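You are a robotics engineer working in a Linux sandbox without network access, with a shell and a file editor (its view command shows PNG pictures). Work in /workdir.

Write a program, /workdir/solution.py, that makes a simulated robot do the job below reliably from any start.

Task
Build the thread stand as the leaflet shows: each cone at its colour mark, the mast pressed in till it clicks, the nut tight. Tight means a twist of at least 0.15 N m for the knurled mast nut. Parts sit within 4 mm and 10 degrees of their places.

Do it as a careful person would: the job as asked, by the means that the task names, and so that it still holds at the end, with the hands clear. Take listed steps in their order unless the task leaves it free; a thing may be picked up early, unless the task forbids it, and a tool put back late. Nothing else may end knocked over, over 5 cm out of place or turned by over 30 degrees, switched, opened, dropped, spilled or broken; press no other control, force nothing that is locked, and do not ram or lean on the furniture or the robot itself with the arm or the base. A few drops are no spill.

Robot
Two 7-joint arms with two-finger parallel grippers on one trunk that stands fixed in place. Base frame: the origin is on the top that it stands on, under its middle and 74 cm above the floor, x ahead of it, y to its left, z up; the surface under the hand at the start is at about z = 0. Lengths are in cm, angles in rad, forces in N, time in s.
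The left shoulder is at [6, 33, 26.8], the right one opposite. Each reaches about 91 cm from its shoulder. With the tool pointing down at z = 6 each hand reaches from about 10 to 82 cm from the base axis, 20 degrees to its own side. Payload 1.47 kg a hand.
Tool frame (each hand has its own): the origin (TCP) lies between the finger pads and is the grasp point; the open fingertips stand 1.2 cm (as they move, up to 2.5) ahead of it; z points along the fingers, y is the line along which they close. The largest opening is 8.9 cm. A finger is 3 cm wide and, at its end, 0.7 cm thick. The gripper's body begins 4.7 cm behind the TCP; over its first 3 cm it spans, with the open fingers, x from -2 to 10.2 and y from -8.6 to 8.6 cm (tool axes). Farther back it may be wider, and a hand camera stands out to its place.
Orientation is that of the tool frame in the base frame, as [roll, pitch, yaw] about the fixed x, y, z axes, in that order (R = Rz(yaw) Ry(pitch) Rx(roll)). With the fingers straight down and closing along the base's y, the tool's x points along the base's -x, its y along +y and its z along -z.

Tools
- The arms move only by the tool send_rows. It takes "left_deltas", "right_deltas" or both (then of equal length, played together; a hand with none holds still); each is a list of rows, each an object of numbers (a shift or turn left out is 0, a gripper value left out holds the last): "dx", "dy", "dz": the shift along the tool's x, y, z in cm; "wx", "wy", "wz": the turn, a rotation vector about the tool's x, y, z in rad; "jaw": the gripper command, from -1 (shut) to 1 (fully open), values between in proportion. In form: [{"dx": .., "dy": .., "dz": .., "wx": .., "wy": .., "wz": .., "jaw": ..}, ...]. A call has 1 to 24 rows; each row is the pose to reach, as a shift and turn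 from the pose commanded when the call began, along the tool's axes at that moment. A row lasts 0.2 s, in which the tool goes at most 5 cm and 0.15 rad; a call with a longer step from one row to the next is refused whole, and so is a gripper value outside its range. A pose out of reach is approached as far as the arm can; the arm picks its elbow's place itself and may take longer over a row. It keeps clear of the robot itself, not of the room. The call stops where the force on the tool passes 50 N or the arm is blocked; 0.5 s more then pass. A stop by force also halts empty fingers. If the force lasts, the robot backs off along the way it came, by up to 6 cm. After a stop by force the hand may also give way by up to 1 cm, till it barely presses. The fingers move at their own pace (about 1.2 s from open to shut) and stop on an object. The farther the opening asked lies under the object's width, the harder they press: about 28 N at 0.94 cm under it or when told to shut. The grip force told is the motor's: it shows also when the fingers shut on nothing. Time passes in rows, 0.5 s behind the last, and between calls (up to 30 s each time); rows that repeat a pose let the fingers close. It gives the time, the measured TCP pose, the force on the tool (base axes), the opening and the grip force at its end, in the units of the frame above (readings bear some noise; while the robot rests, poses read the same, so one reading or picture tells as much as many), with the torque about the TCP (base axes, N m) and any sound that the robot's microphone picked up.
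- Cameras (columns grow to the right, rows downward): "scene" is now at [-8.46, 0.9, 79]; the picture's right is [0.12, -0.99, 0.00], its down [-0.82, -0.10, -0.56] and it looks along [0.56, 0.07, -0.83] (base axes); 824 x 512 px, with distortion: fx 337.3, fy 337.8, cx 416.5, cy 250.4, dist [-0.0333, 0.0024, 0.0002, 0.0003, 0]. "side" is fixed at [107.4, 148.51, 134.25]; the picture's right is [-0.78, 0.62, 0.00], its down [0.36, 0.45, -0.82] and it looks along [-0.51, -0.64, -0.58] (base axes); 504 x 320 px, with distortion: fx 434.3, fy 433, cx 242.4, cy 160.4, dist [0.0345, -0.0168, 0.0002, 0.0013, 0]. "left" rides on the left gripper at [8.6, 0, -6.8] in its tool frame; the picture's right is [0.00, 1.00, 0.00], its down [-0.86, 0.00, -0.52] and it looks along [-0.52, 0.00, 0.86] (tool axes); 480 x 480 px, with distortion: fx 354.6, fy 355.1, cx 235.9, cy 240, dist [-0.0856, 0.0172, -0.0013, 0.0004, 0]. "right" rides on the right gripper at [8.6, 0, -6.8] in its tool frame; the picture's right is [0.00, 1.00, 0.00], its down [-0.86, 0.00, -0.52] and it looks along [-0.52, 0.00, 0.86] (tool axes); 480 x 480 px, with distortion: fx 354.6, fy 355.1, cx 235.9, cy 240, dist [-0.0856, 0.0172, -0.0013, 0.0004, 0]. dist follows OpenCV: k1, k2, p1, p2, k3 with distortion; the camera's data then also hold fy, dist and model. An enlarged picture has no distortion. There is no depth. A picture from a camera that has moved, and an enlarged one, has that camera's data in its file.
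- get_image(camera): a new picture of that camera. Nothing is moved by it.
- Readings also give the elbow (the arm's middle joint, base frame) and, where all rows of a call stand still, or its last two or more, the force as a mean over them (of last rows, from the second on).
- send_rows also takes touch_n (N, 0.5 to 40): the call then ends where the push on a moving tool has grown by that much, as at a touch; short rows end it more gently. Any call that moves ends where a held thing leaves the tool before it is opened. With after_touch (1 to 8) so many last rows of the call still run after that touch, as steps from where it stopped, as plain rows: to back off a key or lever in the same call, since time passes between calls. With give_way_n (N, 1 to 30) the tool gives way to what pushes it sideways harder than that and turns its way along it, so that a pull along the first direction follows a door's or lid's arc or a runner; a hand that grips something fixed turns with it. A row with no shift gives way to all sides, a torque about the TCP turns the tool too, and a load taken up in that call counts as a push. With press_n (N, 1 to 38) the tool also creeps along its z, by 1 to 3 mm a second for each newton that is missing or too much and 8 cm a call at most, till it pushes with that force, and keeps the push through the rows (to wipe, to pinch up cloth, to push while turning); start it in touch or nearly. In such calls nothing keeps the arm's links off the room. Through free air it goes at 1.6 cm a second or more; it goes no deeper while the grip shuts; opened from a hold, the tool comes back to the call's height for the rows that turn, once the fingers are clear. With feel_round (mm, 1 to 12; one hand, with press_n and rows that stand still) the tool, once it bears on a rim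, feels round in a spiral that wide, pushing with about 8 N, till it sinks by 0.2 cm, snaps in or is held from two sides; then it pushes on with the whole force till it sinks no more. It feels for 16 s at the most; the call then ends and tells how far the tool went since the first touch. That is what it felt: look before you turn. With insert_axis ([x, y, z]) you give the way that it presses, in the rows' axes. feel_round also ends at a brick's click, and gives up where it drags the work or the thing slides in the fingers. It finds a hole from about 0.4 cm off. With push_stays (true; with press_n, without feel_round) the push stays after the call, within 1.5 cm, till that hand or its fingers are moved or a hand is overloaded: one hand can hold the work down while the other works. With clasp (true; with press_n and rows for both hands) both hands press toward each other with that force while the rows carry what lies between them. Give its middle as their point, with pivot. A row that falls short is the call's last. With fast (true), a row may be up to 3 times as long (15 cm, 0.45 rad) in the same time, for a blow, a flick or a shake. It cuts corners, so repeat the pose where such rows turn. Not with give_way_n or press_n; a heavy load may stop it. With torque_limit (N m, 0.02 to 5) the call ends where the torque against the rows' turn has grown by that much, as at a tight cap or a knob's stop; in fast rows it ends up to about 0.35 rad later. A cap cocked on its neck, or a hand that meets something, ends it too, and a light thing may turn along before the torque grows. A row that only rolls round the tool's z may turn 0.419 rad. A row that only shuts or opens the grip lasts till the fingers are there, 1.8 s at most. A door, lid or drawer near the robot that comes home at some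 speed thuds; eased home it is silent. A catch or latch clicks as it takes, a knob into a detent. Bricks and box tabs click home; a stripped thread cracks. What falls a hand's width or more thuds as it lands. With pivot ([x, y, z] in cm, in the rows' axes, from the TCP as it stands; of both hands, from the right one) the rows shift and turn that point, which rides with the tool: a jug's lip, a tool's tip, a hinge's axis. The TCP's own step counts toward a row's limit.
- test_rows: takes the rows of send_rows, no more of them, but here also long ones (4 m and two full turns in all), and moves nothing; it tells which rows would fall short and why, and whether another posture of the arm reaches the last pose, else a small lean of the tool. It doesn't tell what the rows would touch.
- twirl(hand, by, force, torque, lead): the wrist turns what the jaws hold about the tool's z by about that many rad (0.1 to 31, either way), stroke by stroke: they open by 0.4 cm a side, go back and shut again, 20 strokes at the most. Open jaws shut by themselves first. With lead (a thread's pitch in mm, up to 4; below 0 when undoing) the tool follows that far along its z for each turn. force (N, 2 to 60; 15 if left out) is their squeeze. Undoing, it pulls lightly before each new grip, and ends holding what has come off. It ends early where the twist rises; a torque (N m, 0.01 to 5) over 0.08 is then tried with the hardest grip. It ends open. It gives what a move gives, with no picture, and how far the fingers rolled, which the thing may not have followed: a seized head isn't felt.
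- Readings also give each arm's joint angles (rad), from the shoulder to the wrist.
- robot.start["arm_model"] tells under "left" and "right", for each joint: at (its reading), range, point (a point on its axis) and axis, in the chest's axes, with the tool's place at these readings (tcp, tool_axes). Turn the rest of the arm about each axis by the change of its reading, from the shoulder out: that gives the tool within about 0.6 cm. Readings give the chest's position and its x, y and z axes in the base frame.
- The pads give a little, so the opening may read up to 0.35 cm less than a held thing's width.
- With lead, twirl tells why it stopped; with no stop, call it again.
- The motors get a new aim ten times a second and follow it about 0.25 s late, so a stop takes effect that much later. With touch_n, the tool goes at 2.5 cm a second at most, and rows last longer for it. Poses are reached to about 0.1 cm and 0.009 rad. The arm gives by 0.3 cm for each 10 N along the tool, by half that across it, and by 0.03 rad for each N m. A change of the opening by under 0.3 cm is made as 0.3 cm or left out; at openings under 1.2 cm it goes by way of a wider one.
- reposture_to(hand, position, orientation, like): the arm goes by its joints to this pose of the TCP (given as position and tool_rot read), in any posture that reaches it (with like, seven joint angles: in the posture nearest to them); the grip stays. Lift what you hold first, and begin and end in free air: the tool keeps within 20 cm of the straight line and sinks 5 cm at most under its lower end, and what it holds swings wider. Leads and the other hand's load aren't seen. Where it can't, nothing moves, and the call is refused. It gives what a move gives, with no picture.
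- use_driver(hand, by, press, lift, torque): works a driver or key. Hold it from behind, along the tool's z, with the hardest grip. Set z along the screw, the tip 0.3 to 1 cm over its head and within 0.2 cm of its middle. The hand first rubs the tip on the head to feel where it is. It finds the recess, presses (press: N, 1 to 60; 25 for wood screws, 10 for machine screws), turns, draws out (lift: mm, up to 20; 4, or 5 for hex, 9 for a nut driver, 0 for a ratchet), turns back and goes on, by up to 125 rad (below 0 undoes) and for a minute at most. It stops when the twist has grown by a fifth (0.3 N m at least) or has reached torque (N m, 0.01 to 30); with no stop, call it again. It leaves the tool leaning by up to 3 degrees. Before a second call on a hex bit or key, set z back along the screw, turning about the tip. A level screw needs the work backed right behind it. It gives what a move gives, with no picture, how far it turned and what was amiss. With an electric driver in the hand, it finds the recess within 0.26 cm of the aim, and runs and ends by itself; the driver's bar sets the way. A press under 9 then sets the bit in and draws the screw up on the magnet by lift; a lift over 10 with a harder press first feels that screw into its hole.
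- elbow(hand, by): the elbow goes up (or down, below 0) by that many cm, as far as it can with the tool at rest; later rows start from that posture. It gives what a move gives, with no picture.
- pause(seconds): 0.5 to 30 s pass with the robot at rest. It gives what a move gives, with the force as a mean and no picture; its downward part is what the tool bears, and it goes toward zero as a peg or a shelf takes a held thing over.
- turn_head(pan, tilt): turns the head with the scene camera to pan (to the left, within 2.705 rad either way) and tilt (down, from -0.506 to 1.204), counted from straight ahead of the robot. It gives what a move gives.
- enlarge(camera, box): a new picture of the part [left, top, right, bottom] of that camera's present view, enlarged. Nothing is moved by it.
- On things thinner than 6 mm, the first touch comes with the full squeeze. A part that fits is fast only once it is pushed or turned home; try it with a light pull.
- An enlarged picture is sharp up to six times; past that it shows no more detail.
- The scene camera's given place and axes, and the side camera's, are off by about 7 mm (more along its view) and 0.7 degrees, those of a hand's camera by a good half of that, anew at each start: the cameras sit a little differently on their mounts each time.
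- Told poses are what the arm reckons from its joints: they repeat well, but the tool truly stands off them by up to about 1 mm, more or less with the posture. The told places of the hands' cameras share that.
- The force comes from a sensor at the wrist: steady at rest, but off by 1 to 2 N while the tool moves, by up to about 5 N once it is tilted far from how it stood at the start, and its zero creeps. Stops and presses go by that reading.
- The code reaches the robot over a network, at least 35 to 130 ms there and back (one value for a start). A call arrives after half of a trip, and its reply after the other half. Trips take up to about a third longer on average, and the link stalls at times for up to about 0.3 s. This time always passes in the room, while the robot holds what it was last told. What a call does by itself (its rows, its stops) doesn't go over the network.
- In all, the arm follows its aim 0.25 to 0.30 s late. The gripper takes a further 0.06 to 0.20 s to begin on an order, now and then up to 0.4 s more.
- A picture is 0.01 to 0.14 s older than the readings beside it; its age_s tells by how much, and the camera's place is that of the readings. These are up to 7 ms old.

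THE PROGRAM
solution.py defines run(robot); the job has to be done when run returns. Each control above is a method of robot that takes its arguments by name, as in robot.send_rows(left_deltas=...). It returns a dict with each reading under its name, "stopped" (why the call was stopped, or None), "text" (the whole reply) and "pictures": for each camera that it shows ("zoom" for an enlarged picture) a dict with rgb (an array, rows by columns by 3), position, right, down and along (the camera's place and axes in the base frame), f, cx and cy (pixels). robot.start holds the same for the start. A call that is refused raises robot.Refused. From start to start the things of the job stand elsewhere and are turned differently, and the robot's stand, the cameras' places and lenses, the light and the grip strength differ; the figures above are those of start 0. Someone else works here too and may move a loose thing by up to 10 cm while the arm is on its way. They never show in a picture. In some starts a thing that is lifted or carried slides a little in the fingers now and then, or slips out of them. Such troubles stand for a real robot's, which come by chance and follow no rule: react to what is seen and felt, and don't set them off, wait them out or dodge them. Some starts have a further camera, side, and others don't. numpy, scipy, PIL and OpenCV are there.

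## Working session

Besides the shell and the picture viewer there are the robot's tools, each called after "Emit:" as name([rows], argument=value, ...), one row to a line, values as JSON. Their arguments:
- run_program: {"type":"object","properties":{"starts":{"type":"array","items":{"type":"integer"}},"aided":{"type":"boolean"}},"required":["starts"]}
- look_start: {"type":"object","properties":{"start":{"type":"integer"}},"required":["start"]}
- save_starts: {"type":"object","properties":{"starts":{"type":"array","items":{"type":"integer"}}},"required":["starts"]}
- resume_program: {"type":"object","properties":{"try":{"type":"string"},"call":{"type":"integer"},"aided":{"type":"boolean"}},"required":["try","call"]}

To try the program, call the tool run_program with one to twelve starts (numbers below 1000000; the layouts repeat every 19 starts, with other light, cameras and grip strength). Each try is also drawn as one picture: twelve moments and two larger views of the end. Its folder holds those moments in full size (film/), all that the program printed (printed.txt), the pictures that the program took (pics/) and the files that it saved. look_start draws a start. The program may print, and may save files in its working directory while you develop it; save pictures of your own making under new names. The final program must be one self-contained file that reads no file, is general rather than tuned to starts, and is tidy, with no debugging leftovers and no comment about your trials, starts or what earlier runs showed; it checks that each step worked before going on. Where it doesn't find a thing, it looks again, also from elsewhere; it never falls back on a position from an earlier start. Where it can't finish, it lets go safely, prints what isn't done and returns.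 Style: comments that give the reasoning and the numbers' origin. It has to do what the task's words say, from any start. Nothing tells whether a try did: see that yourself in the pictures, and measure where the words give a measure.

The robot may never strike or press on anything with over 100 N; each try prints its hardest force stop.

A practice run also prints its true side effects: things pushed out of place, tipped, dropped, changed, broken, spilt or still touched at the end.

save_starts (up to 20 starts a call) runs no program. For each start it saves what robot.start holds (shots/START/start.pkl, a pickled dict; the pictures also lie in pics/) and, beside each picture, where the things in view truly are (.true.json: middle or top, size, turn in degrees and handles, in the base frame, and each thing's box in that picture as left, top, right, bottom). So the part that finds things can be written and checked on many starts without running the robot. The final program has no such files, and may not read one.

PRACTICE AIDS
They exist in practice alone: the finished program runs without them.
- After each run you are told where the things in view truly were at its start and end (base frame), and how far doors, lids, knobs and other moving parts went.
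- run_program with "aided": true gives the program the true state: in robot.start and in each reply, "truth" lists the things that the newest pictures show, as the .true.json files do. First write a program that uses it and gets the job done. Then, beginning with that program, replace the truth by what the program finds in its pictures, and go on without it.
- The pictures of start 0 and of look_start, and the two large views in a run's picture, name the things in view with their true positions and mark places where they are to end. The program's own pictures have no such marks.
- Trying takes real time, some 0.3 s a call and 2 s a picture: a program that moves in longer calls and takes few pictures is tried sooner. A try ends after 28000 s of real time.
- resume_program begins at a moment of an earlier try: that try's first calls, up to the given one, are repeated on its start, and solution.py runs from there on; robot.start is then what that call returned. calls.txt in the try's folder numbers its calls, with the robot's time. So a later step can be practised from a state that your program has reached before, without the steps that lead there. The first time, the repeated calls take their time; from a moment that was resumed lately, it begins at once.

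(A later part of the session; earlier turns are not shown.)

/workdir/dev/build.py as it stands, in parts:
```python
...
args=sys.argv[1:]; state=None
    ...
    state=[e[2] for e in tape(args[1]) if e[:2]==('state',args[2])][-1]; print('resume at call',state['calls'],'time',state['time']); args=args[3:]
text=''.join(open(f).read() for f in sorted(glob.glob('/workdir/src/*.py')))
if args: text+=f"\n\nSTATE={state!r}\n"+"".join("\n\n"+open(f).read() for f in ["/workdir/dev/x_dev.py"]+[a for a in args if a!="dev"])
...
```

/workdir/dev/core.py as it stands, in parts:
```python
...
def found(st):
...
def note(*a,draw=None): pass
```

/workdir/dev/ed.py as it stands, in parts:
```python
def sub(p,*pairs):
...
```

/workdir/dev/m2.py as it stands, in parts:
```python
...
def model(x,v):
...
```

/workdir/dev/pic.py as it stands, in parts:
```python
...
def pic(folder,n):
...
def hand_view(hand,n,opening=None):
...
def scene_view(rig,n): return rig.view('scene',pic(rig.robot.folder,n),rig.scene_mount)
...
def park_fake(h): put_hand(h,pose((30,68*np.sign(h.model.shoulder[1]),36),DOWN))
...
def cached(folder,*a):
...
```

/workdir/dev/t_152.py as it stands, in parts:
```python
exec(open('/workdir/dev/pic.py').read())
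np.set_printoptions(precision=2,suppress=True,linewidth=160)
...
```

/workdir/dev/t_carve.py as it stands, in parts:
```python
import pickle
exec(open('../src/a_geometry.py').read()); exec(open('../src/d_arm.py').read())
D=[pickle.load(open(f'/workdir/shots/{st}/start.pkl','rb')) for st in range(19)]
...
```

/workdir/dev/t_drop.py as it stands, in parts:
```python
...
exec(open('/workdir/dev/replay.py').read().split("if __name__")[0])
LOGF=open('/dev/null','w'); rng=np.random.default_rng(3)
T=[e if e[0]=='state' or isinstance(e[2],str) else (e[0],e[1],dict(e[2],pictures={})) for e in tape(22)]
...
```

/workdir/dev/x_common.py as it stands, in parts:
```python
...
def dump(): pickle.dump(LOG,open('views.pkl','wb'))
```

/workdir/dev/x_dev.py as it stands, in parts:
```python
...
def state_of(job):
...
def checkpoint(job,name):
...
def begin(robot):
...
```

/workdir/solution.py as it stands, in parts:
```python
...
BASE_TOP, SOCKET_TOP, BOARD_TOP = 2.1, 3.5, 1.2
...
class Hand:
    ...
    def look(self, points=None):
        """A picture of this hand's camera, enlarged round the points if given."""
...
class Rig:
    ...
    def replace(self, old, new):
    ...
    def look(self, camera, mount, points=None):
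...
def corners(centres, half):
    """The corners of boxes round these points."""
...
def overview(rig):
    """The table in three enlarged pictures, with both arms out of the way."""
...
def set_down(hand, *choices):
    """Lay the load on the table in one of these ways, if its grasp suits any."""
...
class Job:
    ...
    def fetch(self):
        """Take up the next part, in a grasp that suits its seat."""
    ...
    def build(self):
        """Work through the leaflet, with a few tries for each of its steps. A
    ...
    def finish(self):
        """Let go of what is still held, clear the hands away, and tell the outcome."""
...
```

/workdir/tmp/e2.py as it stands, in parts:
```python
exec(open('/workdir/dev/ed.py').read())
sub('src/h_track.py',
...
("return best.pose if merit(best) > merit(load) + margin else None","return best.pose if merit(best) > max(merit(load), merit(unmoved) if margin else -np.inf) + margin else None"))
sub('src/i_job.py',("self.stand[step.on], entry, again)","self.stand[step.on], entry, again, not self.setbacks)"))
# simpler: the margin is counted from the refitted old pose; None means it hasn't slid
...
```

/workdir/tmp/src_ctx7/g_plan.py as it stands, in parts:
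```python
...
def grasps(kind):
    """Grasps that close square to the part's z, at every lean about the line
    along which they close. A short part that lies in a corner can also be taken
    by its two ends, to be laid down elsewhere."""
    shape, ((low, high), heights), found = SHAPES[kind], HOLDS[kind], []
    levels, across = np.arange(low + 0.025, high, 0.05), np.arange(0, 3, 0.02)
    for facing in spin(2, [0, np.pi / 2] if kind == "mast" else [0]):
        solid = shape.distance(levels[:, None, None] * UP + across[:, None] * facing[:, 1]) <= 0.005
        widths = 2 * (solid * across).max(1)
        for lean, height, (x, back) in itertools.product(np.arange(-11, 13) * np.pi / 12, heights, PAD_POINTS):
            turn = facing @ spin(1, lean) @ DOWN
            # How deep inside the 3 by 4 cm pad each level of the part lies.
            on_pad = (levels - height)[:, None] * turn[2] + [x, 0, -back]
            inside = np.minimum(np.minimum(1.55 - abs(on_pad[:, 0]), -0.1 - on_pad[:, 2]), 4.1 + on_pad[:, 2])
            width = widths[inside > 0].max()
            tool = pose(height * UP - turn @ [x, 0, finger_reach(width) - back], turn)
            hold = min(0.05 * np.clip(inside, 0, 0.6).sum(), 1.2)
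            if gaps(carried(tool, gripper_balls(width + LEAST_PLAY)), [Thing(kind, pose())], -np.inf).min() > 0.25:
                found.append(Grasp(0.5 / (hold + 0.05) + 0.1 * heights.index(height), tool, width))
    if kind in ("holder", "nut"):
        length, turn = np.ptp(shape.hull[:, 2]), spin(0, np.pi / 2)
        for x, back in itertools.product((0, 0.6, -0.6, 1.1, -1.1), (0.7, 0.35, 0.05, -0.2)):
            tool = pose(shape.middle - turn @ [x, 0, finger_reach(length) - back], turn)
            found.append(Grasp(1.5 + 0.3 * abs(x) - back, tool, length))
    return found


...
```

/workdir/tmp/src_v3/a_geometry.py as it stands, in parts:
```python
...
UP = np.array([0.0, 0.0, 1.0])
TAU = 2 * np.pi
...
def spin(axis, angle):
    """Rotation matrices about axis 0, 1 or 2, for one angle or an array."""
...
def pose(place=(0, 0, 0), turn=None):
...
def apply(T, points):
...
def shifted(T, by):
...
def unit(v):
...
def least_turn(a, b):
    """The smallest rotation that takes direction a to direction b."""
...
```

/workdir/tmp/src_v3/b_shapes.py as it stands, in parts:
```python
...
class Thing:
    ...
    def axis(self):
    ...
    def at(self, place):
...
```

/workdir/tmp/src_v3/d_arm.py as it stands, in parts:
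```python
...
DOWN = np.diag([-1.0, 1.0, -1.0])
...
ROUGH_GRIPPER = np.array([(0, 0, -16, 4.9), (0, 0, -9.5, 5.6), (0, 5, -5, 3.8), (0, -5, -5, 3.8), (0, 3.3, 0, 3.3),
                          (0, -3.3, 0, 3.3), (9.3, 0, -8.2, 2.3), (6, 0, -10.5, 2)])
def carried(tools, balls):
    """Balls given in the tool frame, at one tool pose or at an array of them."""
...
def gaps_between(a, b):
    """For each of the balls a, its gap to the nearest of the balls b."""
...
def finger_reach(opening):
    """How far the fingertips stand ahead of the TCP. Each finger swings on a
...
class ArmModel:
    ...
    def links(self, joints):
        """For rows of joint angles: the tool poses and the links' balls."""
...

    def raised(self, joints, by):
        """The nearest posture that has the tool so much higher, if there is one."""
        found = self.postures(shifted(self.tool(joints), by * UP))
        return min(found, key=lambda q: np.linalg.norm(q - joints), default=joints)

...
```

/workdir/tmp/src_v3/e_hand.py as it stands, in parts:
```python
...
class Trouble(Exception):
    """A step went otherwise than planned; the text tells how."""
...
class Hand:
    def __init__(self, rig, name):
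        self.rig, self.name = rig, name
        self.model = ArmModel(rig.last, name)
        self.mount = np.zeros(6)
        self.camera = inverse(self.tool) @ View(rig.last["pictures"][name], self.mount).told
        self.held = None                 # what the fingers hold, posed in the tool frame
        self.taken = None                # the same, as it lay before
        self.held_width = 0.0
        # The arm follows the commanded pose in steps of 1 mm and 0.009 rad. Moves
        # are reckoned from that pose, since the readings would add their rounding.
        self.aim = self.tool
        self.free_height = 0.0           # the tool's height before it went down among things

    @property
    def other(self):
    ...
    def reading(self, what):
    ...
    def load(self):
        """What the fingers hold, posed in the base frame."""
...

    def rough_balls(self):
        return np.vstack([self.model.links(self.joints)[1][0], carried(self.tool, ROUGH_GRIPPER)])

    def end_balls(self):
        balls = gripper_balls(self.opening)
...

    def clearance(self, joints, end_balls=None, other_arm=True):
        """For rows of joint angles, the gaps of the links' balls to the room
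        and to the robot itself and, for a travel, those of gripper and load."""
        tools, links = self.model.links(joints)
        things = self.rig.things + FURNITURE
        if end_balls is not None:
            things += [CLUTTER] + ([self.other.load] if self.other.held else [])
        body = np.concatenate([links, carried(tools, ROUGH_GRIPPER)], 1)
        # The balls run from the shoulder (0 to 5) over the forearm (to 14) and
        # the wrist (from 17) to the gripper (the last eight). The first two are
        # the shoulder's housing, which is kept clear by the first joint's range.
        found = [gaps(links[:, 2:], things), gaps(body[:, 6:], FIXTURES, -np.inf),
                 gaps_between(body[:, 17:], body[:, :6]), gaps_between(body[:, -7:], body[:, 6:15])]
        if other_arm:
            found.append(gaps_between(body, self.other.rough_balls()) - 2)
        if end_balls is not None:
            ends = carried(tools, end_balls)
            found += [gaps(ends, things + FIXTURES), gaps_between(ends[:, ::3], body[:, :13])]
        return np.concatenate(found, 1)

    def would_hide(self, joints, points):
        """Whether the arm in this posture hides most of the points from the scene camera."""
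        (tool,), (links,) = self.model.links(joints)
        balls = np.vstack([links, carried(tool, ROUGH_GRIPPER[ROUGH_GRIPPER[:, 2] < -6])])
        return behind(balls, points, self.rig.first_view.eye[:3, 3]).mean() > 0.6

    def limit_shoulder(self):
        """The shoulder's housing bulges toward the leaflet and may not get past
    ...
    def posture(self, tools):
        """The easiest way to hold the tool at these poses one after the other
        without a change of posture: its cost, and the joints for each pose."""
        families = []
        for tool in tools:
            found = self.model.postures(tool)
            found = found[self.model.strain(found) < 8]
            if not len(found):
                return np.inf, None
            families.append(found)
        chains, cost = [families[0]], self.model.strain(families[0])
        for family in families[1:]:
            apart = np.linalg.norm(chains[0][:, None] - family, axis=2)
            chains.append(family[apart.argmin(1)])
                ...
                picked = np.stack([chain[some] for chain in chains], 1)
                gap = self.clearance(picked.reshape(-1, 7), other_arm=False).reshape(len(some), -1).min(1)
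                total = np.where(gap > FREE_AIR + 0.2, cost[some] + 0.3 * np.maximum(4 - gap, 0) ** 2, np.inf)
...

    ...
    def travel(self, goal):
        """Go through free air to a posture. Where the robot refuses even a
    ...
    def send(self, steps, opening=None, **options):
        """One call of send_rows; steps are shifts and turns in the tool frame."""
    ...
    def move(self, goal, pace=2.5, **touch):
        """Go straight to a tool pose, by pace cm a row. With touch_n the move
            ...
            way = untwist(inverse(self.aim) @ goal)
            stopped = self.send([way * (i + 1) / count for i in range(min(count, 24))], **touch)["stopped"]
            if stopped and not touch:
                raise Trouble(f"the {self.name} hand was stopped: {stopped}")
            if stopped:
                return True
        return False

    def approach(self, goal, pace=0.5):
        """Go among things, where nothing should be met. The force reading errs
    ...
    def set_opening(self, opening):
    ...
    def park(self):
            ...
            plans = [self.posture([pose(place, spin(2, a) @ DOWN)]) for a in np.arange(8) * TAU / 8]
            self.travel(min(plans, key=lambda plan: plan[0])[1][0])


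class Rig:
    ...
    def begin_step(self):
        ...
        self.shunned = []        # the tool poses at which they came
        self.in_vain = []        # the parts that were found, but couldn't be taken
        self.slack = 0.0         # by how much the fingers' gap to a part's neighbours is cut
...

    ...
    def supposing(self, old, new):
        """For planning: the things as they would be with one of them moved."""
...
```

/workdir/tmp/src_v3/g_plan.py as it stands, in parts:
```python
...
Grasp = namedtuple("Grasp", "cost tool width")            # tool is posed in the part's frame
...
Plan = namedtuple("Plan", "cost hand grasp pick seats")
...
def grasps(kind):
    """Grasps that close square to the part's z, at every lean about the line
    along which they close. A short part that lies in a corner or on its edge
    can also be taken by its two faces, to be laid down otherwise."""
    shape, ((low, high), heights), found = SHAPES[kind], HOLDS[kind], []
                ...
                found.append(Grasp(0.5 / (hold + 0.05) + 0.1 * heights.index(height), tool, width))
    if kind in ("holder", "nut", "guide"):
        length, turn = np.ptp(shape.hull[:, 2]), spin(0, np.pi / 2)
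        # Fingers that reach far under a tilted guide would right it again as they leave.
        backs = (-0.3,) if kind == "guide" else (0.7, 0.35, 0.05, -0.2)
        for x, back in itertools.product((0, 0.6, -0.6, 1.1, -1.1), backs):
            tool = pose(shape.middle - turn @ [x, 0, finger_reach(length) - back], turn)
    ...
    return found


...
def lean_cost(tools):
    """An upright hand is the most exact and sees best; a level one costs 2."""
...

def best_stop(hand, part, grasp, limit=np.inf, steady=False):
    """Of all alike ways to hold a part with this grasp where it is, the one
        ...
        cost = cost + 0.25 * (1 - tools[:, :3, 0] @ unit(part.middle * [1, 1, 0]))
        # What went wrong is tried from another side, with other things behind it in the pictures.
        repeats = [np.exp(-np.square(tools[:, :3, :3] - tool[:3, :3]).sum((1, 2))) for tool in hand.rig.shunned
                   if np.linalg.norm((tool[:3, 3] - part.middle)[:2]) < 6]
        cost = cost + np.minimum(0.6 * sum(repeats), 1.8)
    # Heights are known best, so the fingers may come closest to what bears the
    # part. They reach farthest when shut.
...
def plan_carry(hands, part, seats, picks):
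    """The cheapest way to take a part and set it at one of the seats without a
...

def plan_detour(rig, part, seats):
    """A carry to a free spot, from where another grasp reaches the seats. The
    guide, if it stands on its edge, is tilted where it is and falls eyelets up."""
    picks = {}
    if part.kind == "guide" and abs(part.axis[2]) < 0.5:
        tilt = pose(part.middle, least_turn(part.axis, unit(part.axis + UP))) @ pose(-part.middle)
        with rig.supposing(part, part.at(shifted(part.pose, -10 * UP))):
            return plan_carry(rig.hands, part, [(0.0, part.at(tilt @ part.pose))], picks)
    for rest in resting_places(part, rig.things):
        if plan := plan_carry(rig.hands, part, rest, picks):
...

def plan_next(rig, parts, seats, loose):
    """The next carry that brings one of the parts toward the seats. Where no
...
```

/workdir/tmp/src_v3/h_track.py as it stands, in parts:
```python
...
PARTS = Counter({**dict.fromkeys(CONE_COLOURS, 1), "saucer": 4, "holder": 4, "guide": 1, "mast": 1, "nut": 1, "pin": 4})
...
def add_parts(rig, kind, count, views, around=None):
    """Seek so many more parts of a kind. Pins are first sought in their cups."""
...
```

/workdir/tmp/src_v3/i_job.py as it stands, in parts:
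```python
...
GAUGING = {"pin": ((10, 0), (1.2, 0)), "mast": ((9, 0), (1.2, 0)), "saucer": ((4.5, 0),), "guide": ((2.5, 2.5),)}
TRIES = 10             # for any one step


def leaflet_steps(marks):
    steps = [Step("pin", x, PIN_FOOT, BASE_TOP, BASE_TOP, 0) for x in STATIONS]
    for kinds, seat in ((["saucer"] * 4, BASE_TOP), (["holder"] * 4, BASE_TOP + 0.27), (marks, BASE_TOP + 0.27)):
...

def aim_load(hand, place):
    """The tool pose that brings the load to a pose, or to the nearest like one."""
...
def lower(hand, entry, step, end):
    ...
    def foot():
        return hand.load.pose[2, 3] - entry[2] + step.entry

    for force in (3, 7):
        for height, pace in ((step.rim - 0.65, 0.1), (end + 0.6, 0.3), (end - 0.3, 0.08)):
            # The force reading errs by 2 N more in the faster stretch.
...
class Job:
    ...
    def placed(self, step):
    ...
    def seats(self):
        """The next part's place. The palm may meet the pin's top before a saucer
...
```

```bash
cd /workdir && cat > tmp/e1.py <<'EOF'
exec(open('/workdir/dev/ed.py').read())
sub('src/e_hand.py',
("""        self.free_height = 0.0           # the tool's height before it went down among things
""","""        self.free_height = 0.0           # the tool's height before it went down among things
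        self.parked = self.joints        # the posture in which it waits while the other arm works
"""),
("""    def rough_balls(self):
        return np.vstack([self.model.links(self.joints)[1][0], carried(self.tool, ROUGH_GRIPPER)])

""",""),
("""    def clearance(self, joints, end_balls=None, other_arm=True):
        \"\"\"For rows of joint angles, the gaps of the links' balls to the room
        and to the robot itself and, for a travel, those of gripper and load.\"\"\"
""","""    def clearance(self, joints, end_balls=None, planned=False):
        \"\"\"For rows of joint angles, the gaps of the links' balls to the room
        and to the robot itself and, for a travel, those of gripper and load.
        By the time of a planned posture the other arm will have been parked.\"\"\"
"""),
("""        if other_arm:
            found.append(gaps_between(body, self.other.rough_balls()) - 2)
""","""        other = self.other.model.rough_balls(self.other.parked if planned else self.other.joints)
        found.append(gaps_between(body, other) - 2)       # the robot keeps a margin of its own
"""),
("""        (tool,), (links,) = self.model.links(joints)
        balls = np.vstack([links, carried(tool, ROUGH_GRIPPER[ROUGH_GRIPPER[:, 2] < -6])])
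""","""        balls = self.model.rough_balls(joints, ROUGH_GRIPPER[ROUGH_GRIPPER[:, 2] < -6])
"""),
("other_arm=False","planned=True"),
("""            self.travel(min(plans, key=lambda plan: plan[0])[1][0])
""","""            self.travel(min(plans, key=lambda plan: plan[0])[1][0])
        self.parked = self.joints
"""),
("""            stopped = self.send([way * (i + 1) / count for i in range(min(count, 24))], **touch)["stopped"]
            if stopped and not touch:
                raise Trouble(f"the {self.name} hand was stopped: {stopped}")
            if stopped:
                return True
        return False
""","""            share = min(count, 24) / count
            end = apply(self.aim, way[:3] * share)
            stopped = self.send([way * (i + 1) / count for i in range(min(count, 24))], **touch)["stopped"]
            if stopped and not touch:
                raise Trouble(f"the {self.name} hand was stopped: {stopped}")
            if stopped:
                return True
            # Without a stop, only the robot's own limits keep the tool this far back.
            if np.linalg.norm(end - self.tool[:3, 3]) > 0.6:
                self.rig.out_of_reach.append((self, goal))
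                if touch:
                    raise Trouble(f"the {self.name} arm falls short")
                break
        return False
"""),
("""        self.in_vain = []        # the parts""","""        self.out_of_reach = []   # the hands that fell short, each with the pose that it was to reach
        self.in_vain = []        # the parts"""),
)
sub('src/d_arm.py',
("""    def raised(self, joints, by):""","""    def rough_balls(self, joints, gripper=ROUGH_GRIPPER):
        (tool,), (links,) = self.links(joints)
        return np.vstack([links, carried(tool, gripper)])

    def raised(self, joints, by):"""))
sub('src/g_plan.py',
("""    along which they close. A short part that lies in a corner or on its edge
    can also be taken by its two faces, to be laid down otherwise.\"\"\"""",
"""    along which they close. A short part that lies in a corner can also be taken
    by its two faces, to be laid down otherwise.\"\"\""""),
("""("holder", "nut", "guide"):""","""("holder", "nut"):"""),
("""        # Fingers that reach far under a tilted guide would right it again as they leave.
        backs = (-0.3,) if kind == "guide" else (0.7, 0.35, 0.05, -0.2)
        for x, back in itertools.product((0, 0.6, -0.6, 1.1, -1.1), backs):""",
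"""        for x, back in itertools.product((0, 0.6, -0.6, 1.1, -1.1), (0.7, 0.35, 0.05, -0.2)):"""),
("""        # What went wrong is tried from another side, with other things behind it in the pictures.
        repeats = [np.exp(-np.square(tools[:, :3, :3] - tool[:3, :3]).sum((1, 2))) for tool in hand.rig.shunned
                   if np.linalg.norm((tool[:3, 3] - part.middle)[:2]) < 6]
        cost = cost + np.minimum(0.6 * sum(repeats), 1.8)
""","""        # What went wrong is tried from another side, with other things behind it in the pictures.
        cost = cost + np.minimum(0.6 * repeats(tools, hand.rig.shunned), 1.8)
        cost = cost + 2 * repeats(tools, [tool for which, tool in hand.rig.out_of_reach if which is hand])
"""),
("""def best_stop(hand, part""","""def repeats(tools, earlier):
    \"\"\"For each tool pose, about how many of the earlier ones were much like it.\"\"\"
    return sum(np.exp(-np.square(tools[:, :3, :3] - tool[:3, :3]).sum((1, 2)))
               * (np.linalg.norm((tools - tool)[:, :2, 3], axis=1) < 6) for tool in earlier)


def best_stop(hand, part"""),
("""def plan_detour(rig, part, seats):
    \"\"\"A carry to a free spot, from where another grasp reaches the seats. The
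    guide, if it stands on its edge, is tilted where it is and falls eyelets up.\"\"\"
    picks = {}
    if part.kind == "guide" and abs(part.axis[2]) < 0.5:
        tilt = pose(part.middle, least_turn(part.axis, unit(part.axis + UP))) @ pose(-part.middle)
        with rig.supposing(part, part.at(shifted(part.pose, -10 * UP))):
            return plan_carry(rig.hands, part, [(0.0, part.at(tilt @ part.pose))], picks)
""","""def plan_pass(rig, guide):
    \"\"\"The guide is too long to be turned over on the table. So it is taken by
    one end, from its underside or its edge, for the other hand to take over.
    Such a plan has no seats.\"\"\"
    plans, ways = [], ((0, 1.8), (np.pi / 2, 0.6), (-np.pi / 2, 0.6))       # turn, and the bar's size across
    for (angle, width), out, back in itertools.product(ways, (8.5, 10.3, 6.7), (0.9, 0.5, 0.25)):
        # The hand's camera points away from the hub.
        tool = pose((out, 0, 0.3), spin(0, angle)) @ pose((back - finger_reach(width)) * UP)
        grasp = Grasp(0.2 * abs(out - 8.5) - back, tool, width)
        plans += [Plan(grasp.cost + pick.cost, hand, grasp, pick, None)
                  for hand in rig.hands if (pick := best_stop(hand, guide, grasp))]
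    return min(plans, key=lambda plan: plan.cost, default=None)


def plan_detour(rig, part, seats):
    \"\"\"A carry to a free spot, from where another grasp reaches the seats.\"\"\"
    if part.kind == "guide" and part.axis[2] < 0.5:
        return plan_pass(rig, part)
    picks = {}
"""))
sub('src/i_job.py',
("""def aim_load(hand, place):""","""def pass_over(giver, grasp):
    \"\"\"Pass the guide to the other hand, which takes it with this grasp. They
    meet in free air, with the guide along x and rolled as suits both arms.\"\"\"
    taker, guide, back, meetings = giver.other, giver.held, pose(-12 * UP), []
    for yaw, roll in itertools.product((0, np.pi), np.arange(8) * TAU / 8):
        place = pose(MEETING, spin(2, yaw) @ spin(0, roll))
        tools = np.array([place @ inverse(guide.pose), place @ grasp.tool])
        costs, chains = zip(*(hand.posture([tool, tool @ back]) for hand, tool in zip((giver, taker), tools)))
        meetings.append((sum(costs) + lean_cost(tools).sum(), chains))
    cost, chains = min(meetings, key=lambda meeting: meeting[0])
    if not np.isfinite(cost):
        raise Trouble("the hands can't meet")
    taker.set_opening(grasp.width + 2.5)
    giver.travel(chains[0][0])
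    taker.travel(chains[1][1])
    leaver = taker
    try:
        taker.approach(giver.load.pose @ grasp.tool)
        taker.set_opening(max(grasp.width - 1.0, 0))
        note("pass", taker.opening, giver.opening, taker.reading("wrist_force"), giver.reading("wrist_force"))  #DEV
        if abs(taker.opening - grasp.width) > 0.25:
            raise Trouble(f"the {taker.name} hand missed the guide")
        taker.held, taker.held_width, taker.taken = guide.at(inverse(grasp.tool)), taker.opening, giver.taken
        giver.held, leaver = None, giver
    finally:
        leaver.set_opening(leaver.opening + 2)
        leaver.move(leaver.aim @ back, 1.5)
        taker.free_height = 0.0
    return taker


def aim_load(hand, place):"""),
("""TRIES = 10             # for any one step
""","""TRIES = 10             # for any one step
MEETING = (48, 0, 34)  # where a level hand clears the mast's top by 5 cm
# The guide's hub, taken from the eyelets' side with the camera toward its -x.
BY_THE_HUB = Grasp(0, pose((finger_reach(2.2) - 0.65) * UP, DOWN), 2.2)
"""),
("""                return hand
            if not set_down""","""                return hand
            if plan.seats is None:
                return pass_over(hand, BY_THE_HUB)
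            if not set_down"""))
EOF
python3 tmp/e1.py && grep -n "rough_balls\|other_arm" src/*.py dev/*.py | head; cat dev/t_plan3.py | head -50; cat dev/core.py | head -30
```

```text
src/d_arm.py:131:    def rough_balls(self, joints, gripper=ROUGH_GRIPPER):
src/e_hand.py:91:        other = self.other.model.rough_balls(self.other.parked if planned else self.other.joints)
src/e_hand.py:100:        balls = self.model.rough_balls(joints, ROUGH_GRIPPER[ROUGH_GRIPPER[:, 2] < -6])
import sys
exec(open('/workdir/dev/replay.py').read().split("if __name__")[0])
for run in sys.argv[1:]:
    T=list(tape(f'/workdir/runs/{run}/tape.pkl')); log=open(f'/workdir/runs/{run}/log.txt').read()
    for name in ['1f1','5f1','12f1','14f1','17f1','18f1','19f1']:
        job=job_at(T,name); rig=job.rig; seats=job.seats(); t0=time.time()
        loose=[t for t in rig.things if t.kind in PARTS and t not in job.stand]; parts=[t for t in loose if t.kind==job.step.kind]
        p=plan_next(rig,parts,seats,loose); s=best_seat(p.hand,p.seats,p.grasp); m=p.hand.model
        q=p.hand.posture([s.tool,between(s.tool,s.hover,.5),s.hover])[1][1]
        hid=behind(np.vstack([m.links(q)[1][0],carried(m.tool(q),ROUGH_GRIPPER[[0,1,6,7]])]),specks(s.part)[:,:3]+(s.hover-s.tool)[:3,3]/2,rig.first_view.eye[:3,3]).mean()
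        old=log.split('== checkpoint '+name)[1].split('plan ')[1].split('\n')[0]
        print(run[4:],name,p.pick.part.kind,p.hand.name,'%.1f'%p.cost,'direct' if p.seats is seats else 'detour',untwist(p.grasp.tool),'z',s.tool[:3,2],'hid %.2f'%hid,'%.0fs'%(time.time()-t0),'| old',old.split(']',1)[1],flush=True)
import glob,pickle,time,json,sys,os
for _f in sorted(glob.glob('/workdir/src/*.py')): exec(compile(open(_f).read(),_f,'exec'))
np.set_printoptions(precision=2,suppress=True,linewidth=170)
def overlay(view,things,k=1.0,label='',dots=True):
    im=cv2.resize(view.rgb[...,::-1].astype(np.uint8),None,fx=k,fy=k,interpolation=cv2.INTER_CUBIC if k>1 else cv2.INTER_AREA)
    for t in things:
        e=view.edges(t,[o for o in things if o is not t and np.linalg.norm(o.middle-t.middle)<15])
        for p in (view.project(apply(t.pose,e[:,:3]))+.5)*k-.5: cv2.circle(im,tuple((p*16).round().astype(int)),10,(255,255,0),-1,cv2.LINE_AA,4)
    cv2.putText(im,str(label),(3,16),0,0.55,(0,0,255),2); return im
def sheet(ims,cols,name='/workdir/tmp/m.jpg'):
    h=max(i.shape[0] for i in ims); w=max(i.shape[1] for i in ims); rows=-(-len(ims)//cols); out=np.zeros((rows*h,cols*w,3),np.uint8)
    for n,i in enumerate(ims): out[n//cols*h:n//cols*h+i.shape[0],n%cols*w:n%cols*w+i.shape[1]]=i
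    cv2.imwrite(name,out,[1,90])
def start(st): return pickle.load(open(f'/workdir/shots/{st}/start.pkl','rb'))
def truth(st): return json.load(open(f'/workdir/shots/{st%19}/pics/000_scene.true.json'))['things']
class FakeRobot:
    """kinematic stand-in for planning tests"""
    class Refused(Exception): pass
    def __init__(s,st): s.start=start(st); s.state=dict(s.start); s.n=0
    def reposture_to(s,hand,position,orientation,like):
        s.n+=1; s.state=dict(s.state); s.state.update({hand+'_position':position,hand+'_tool_rot':orientation,hand+'_joint angles':like,'stopped':None}); return s.state
    def pause(s,seconds): return s.state
def find_leaflet_dev(view):
    c=[slide(Thing('leaflet', pose((27,0,.3), spin(2,yaw)@spin(2,np.pi/2)@spin(0,-0.53))),view,9) for yaw in np.arange(-.24,.241,.02)]
    t=max(c,key=lambda t:support(t,[view])[0]); return refine(t,[view],[1,1,0,0,0,.03],reaches=(.6,.4,.3))
def rundir(run,st): return f'/workdir/runs/{run:03d}_start{st}'
def load_views(run,st):
    log=pickle.load(open(rundir(run,st)+'/views.pkl','rb')); mounts={c:np.zeros(6) for c in ('scene','left','right')}; out=[]
    for e in log:
        p=dict(e['picture']); p['rgb']=cv2.imdecode(p['rgb'],1)
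```

```bash
cd /workdir && cat dev/t_plan2.py; cat >> dev/t_152.py <<'EOF'
qL=np.array([1.255, 0.59, 0.044, 1.599, -0.459, 0.963, -1.419]); qR=np.array([-0.874,-0.182,-0.089,2.096,-0.016,1.223,-2.527])
print('gap at stall',gaps_between(L.model.rough_balls(qL),R.model.rough_balls(qR)).min())
EOF
sed -i 's/^def park_fake(h): \(.*\)$/def park_fake(h): \1; h.parked=h.joints/' dev/pic.py; sed -i "s/^job=cached.*/&\nfor h in rig.hands: h.limit_shoulder(); put_hand(h,pose((30,68*np.sign(h.model.shoulder[1]),36),spin(2,np.pi\/2*np.sign(h.model.shoulder[1]))@DOWN)); h.parked=h.joints; print(h.parked)/" dev/t_152.py; OMP_NUM_THREADS=1 python3 dev/t_152.py 2>&1 | tail -22
cat > dev/t_158.py <<'EOF'
exec(open('/workdir/dev/pic.py').read())
np.set_printoptions(precision=2,suppress=True,linewidth=160)
LOGF=open('/dev/null','w')
job=cached('038_start158',52.1,-4.7,33); rig=job.rig; L,R=rig.hands
for h in rig.hands: h.limit_shoulder()
print([(t.kind,t.middle,t.axis) for t in rig.things if t.kind in('guide','rest','nut')])
rig.things=[t for t in rig.things if t.kind not in PARTS or t.kind=='nut']
for k in range(17):
    p=job.placed(job.step); job.stand.append(p); rig.things.append(p)
wide=[scene_view(rig,n) for n in (620,621,622)]; close=[hand_view(L,n,1.2) for n in (625,628,631)]; park_fake(L)
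add_parts(rig,'guide',1,wide+close,np.r_[58,32,18]); g=rig.things[-1]; print(g.kind,g.middle,g.axis,g.pose[:3,0])
t=time.time(); loose=[t for t in rig.things if t.kind in PARTS and t not in job.stand]
plan=plan_next(rig,[g],job.seats(),loose); print(time.time()-t,plan.cost,plan.hand.name,plan.grasp,plan.pick.tool,plan.seats)
pickle.dump(state_of(job)if 0 else dict(things=[(t.kind,t.pose.tolist()) for t in rig.things],stand=[rig.things.index(t) for t in job.stand],mounts=[h.mount.tolist() for h in rig.hands],scene=rig.scene_mount.tolist()),open('/workdir/tmp/s158.pkl','wb'))
EOF
OMP_NUM_THREADS=1 python3 dev/t_158.py 2>&1 | tail -22; sed -n 575,600p runs/038_start158/calls.txt
```

```text
exec(open('/workdir/dev/core.py').read())
def scene(st):
    c=pickle.load(open(f'/workdir/tmp/found{st}.pkl','rb')); T=[Thing(k,p) for k,p in c['things']]
    if st==17: T=[t for t in T if t.kind!='nut']+[Thing('nut',pose((45.9,10.2,1.28),spin(0,np.pi/2)))]
    return [settled(t,T) if t.kind in HOLDS else t for t in T]
if __name__=='__main__':
  for st in map(int,sys.argv[1:]):
    job=Job(FakeRobot(st)); rig=job.rig; rig.things=scene(st); job.stand=[rig.things[1]]; t0=time.time(); o=[]
    for h in rig.hands: h.limit_shoulder(); h.park()
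    for step in job.steps:
        seats=job.seats(); t1=time.time(); s=''
        for n in range(4):
            loose=[t for t in rig.things if t.kind in PARTS and t not in job.stand]; parts=[t for t in loose if t.kind==step.kind]; part=parts[0]
            try: plan=plan_next(rig,parts,seats,loose)
            except Trouble: s+=f' FAIL{part.middle}'; break
            part=plan.pick.part; lean=np.degrees(np.arccos(np.clip(-plan.pick.tool[2,2],-1,1)))
            s+=f"{'' if n==0 else '>'}{'' if part.kind==step.kind else '['+part.kind+']'}{plan.hand.name[0]}{plan.cost:.1f}"+(f'/{lean:.0f}' if lean>5 else '')
            if plan.seats is seats: break
            part=rig.replace(part,plan.seats[0][1])
        if time.time()-t1>8: s+=f'({time.time()-t1:.0f}s)'
        o.append(step.kind[:2]+':'+s); job.stand.append(rig.replace(part,seats[0][1]))
    print(st,'t%.0f'%(time.time()-t0),*o,flush=True)
[ 0.31 -0.42 -1.02  1.84 -0.36  1.54 -2.23]
[-0.9  -0.18 -0.06  1.85 -0.01  1.47 -2.53]
393 [51.48 10.34 14.76] [ 0.15  0.95 -0.26] [0.05 0.26 0.97]
401 [ 29.65 -24.06  15.59] [ 0.33  0.06 -0.94] [-0.93 -0.16 -0.34]
417 [ 29.8  -24.1   15.73] [ 0.34  0.06 -0.94] [-0.93 -0.16 -0.34]
434 [ 29.81 -24.12  15.63] [ 0.34  0.06 -0.94] [-0.93 -0.16 -0.35]
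451 [ 29.72 -24.09  15.64] [ 0.34  0.06 -0.94] [-0.93 -0.16 -0.35]
468 [ 29.74 -24.09  15.64] [ 0.34  0.06 -0.94] [-0.93 -0.16 -0.34]
484 [ 29.77 -24.09  15.66] [ 0.34  0.06 -0.94] [-0.93 -0.16 -0.34]
501 [ 29.68 -23.99  15.65] [ 0.34  0.06 -0.94] [-0.92 -0.16 -0.35]
4.468682310513568 right [[ -0.93  -0.16   0.33  29.65]
 [ -0.15   0.99   0.05 -24.09]
 [ -0.33   0.    -0.94   3.02]
 [  0.     0.     0.     1.  ]] [-0.33 -0.55  0.51  2.68 -2.71 -0.65 -0.31]
2.1078430548754308 [[-0.4  -0.14  0.64  2.82 -2.64 -0.11 -0.39]
 [-0.33 -0.39  0.56  2.77 -2.66 -0.4  -0.35]
 [-0.33 -0.55  0.51  2.68 -2.71 -0.65 -0.31]] [[-3.05 -2.02 -3.05 -0.05 -3.05 -1.66 -3.05]
 [ 3.05  2.06  3.05  3.16  3.05  3.11  3.05]]
[3.33 4.41 4.61] [48 48 58]
gap at stall 0.1057549140663614
[('rest', array([56.22, 20.03,  1.8 ]), array([0., 0., 1.])), ('rest', array([55.53, 33.01,  1.8 ]), array([0., 0., 1.])), ('guide', array([58.4 , 26.63,  2.9 ]), array([-0., -0.,  1.])), ('nut', array([44.15, 11.35,  1.28]), array([ 0.1 , -0.99, -0.  ]))]
guide [55.94 26.21  2.5 ] [-0. -0. -1.] [-0.03  1.   -0.  ]
0.3100919723510742 -0.3061131177622695 left Grasp(cost=-0.5399999999999998, tool=array([[ 1. ,  0. ,  0. , 10.3],
       [ 0. ,  1. ,  0. ,  0. ],
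       [ 0. ,  0. ,  1. , -1.3],
       [ 0. ,  0. ,  0. ,  1. ]]), width=1.8) [[-0.03  1.   -0.   55.58]
 [ 1.    0.03 -0.   36.51]
 [-0.   -0.   -1.    4.3 ]
 [ 0.    0.    0.    1.  ]] None
575 1032.6 s reposture_to
576 1033.8 s pause
577 1033.9 s enlarge
578 1034.0 s enlarge
579 1034.1 s enlarge
580 1041.8 s reposture_to
581 1043.0 s pause
582 1043.1 s get_image
583 1047.4 s reposture_to
584 1048.6 s pause
585 1048.7 s get_image
586 1054.5 s reposture_to
587 1055.7 s pause
588 1055.7 s get_image
589 1059.6 s reposture_to
590 1060.8 s pause
591 1060.9 s enlarge
592 1061.0 s enlarge
593 1061.1 s enlarge
594 1073.9 s reposture_to
595 1075.1 s pause
596 1075.2 s get_image
597 1080.5 s reposture_to
598 1081.7 s pause
599 1081.7 s get_image
600 1087.5 s reposture_to
```

```bash
cd /workdir && cat >> dev/t_158.py <<'EOF'
job.clicked=True; CALLS[0]=588
S=state_of(job)
for h in S['hands']: del h['aim']; h['plain']['free_height']=0.0
pickle.dump(S,open('/workdir/tmp/s158.pkl','wb'))
EOF
OMP_NUM_THREADS=1 python3 dev/t_158.py 2>&1 | tail -1
python3 - <<'EOF'
s=open('/workdir/dev/build.py').read()
if '--state' not in s:
    s=s.replace("text=''.join(","if args[:1]==['--state']: state=pickle.load(open(args[1],'rb')); args=args[2:]\ntext=''.join(",1)
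open('/workdir/dev/build.py','w').write(s)
EOF
cat > dev/x_pass.py <<'EOF'
def run(robot):
    job=begin(robot); rig=job.rig
    overview(rig)
    try:
        hand=job.fetch(); note('FETCHED',hand.name); v=hand.look(); note('held',draw=([v,rig.look('scene',rig.scene_mount,corners(hand.load.middle,14))],[hand.load],[]))
        face=Grasp(0,pose((8.5,0,0.3),spin(0,np.pi/2))@pose((0.9-finger_reach(0.6))*UP),0.6)
        hand=pass_over(hand,face); note('REVERSED',hand.name)
        seats=[[(0,hand.held.at(pose((45,-38,BOARD_TOP+1.1),spin(2,0.9)@spin(0,s*np.pi/2))))] for s in (1,-1)]
        note('on edge',set_down(hand,*seats))
    except Trouble as t: note('!! EXPERIMENT',t)
    job.troubled=True; job.build(); job.finish(); checkpoint(job,'end')
EOF
python3 dev/build.py --state tmp/s158.pkl dev/x_pass.py; grep -c "np.float64\|array(" <(grep "^STATE=" solution.py)
sed -i 's/except Trouble: s+=/except Trouble: plan=None\n            if plan is None: s+=/; s/plan_next(rig,parts,seats,loose)/plan_next(rig,parts,seats,loose)/' dev/t_plan2.py
(OMP_NUM_THREADS=1 nohup python3 dev/t_plan2.py $(seq 0 18) > tmp/plan2.txt 2>&1 &)
```

```text
 [ 0.    0.    0.    1.  ]] None
2527 lines
0
```

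Emit:
resume_program(try="038_start158", call=588)

```text
start 158: the program ran to its end; ended at 1422 s after 120 calls; force stops 0; side effects: none; picture: runs/041_start158/film.png
truly, at the start (base frame, cm): thread stand base middle [52.1, -4.7, 1.8], turned 33.0 degrees; spool pin middle [39.9, -47.6, 5.7], turned 91.0 degrees; white cone saucer middle [61.3, -48.8, 1.8], turned 163.0 degrees; black cone holder middle [45.1, -26.1, 2.9], turned 120.0 degrees; red thread cone middle [34.0, 27.0, 5.3], turned -169.0 degrees; spool pin middle [39.7, -41.2, 5.7], turned 91.0 degrees; white cone saucer middle [51.2, -37.9, 1.8], turned 174.0 degrees; black cone holder middle [35.8, -28.0, 2.9], turned 98.0 degrees; yellow thread cone middle [37.4, 19.5, 5.3], turned 87.0 degrees; spool pin middle [39.5, -34.8, 5.7], turned 91.0 degrees; white cone saucer middle [64.3, -29.9, 1.8], turned 14.0 degrees; black cone holder middle [48.9, -53.9, 1.1], turned -179.0 degrees; teal thread cone middle [43.0, 35.7, 5.3], turned 93.0 degrees; spool pin middle [39.4, -28.4, 5.7], turned 91.0 degrees; white cone saucer middle [55.3, -28.1, 1.8], turned 140.0 degrees; black cone holder middle [31.9, -43.5, 1.1], turned -77.0 degrees
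truly, at the end (base frame, cm): thread stand base middle [52.4, -3.9, 1.8], turned 35.0 degrees; spool pin middle [43.1, -9.8, 5.3], turned 126.0 degrees; white cone saucer middle [61.1, 2.9, 2.7], turned -147.0 degrees; black cone holder middle [43.2, -9.7, 4.1], turned 137.0 degrees; red thread cone middle [43.3, -9.6, 6.5], turned 135.0 degrees; spool pin middle [48.3, -6.1, 5.3], turned 126.0 degrees; white cone saucer middle [48.3, -6.1, 2.7], turned -153.0 degrees; black cone holder middle [48.3, -6.1, 4.1], turned 115.0 degrees; yellow thread cone middle [48.4, -6.1, 6.5], turned 48.0 degrees; spool pin middle [55.9, -0.8, 5.3], turned 136.0 degrees; white cone saucer middle [43.2, -9.7, 2.7], turned 34.0 degrees; black cone holder middle [55.9, -0.8, 4.1], turned -5.0 degrees; teal thread cone middle [55.8, -0.8, 6.5], turned 52.0 degrees; spool pin middle [61.1, 2.9, 5.3], turned 136.0 degrees; white cone saucer middle [55.9, -0.8, 2.7], turned 179.0 degrees; black cone holder middle [61.0, 2.8, 4.1], turned 147.0 degrees
Trouble: the guide isn't seen at its place.
The thread stand is built.
```

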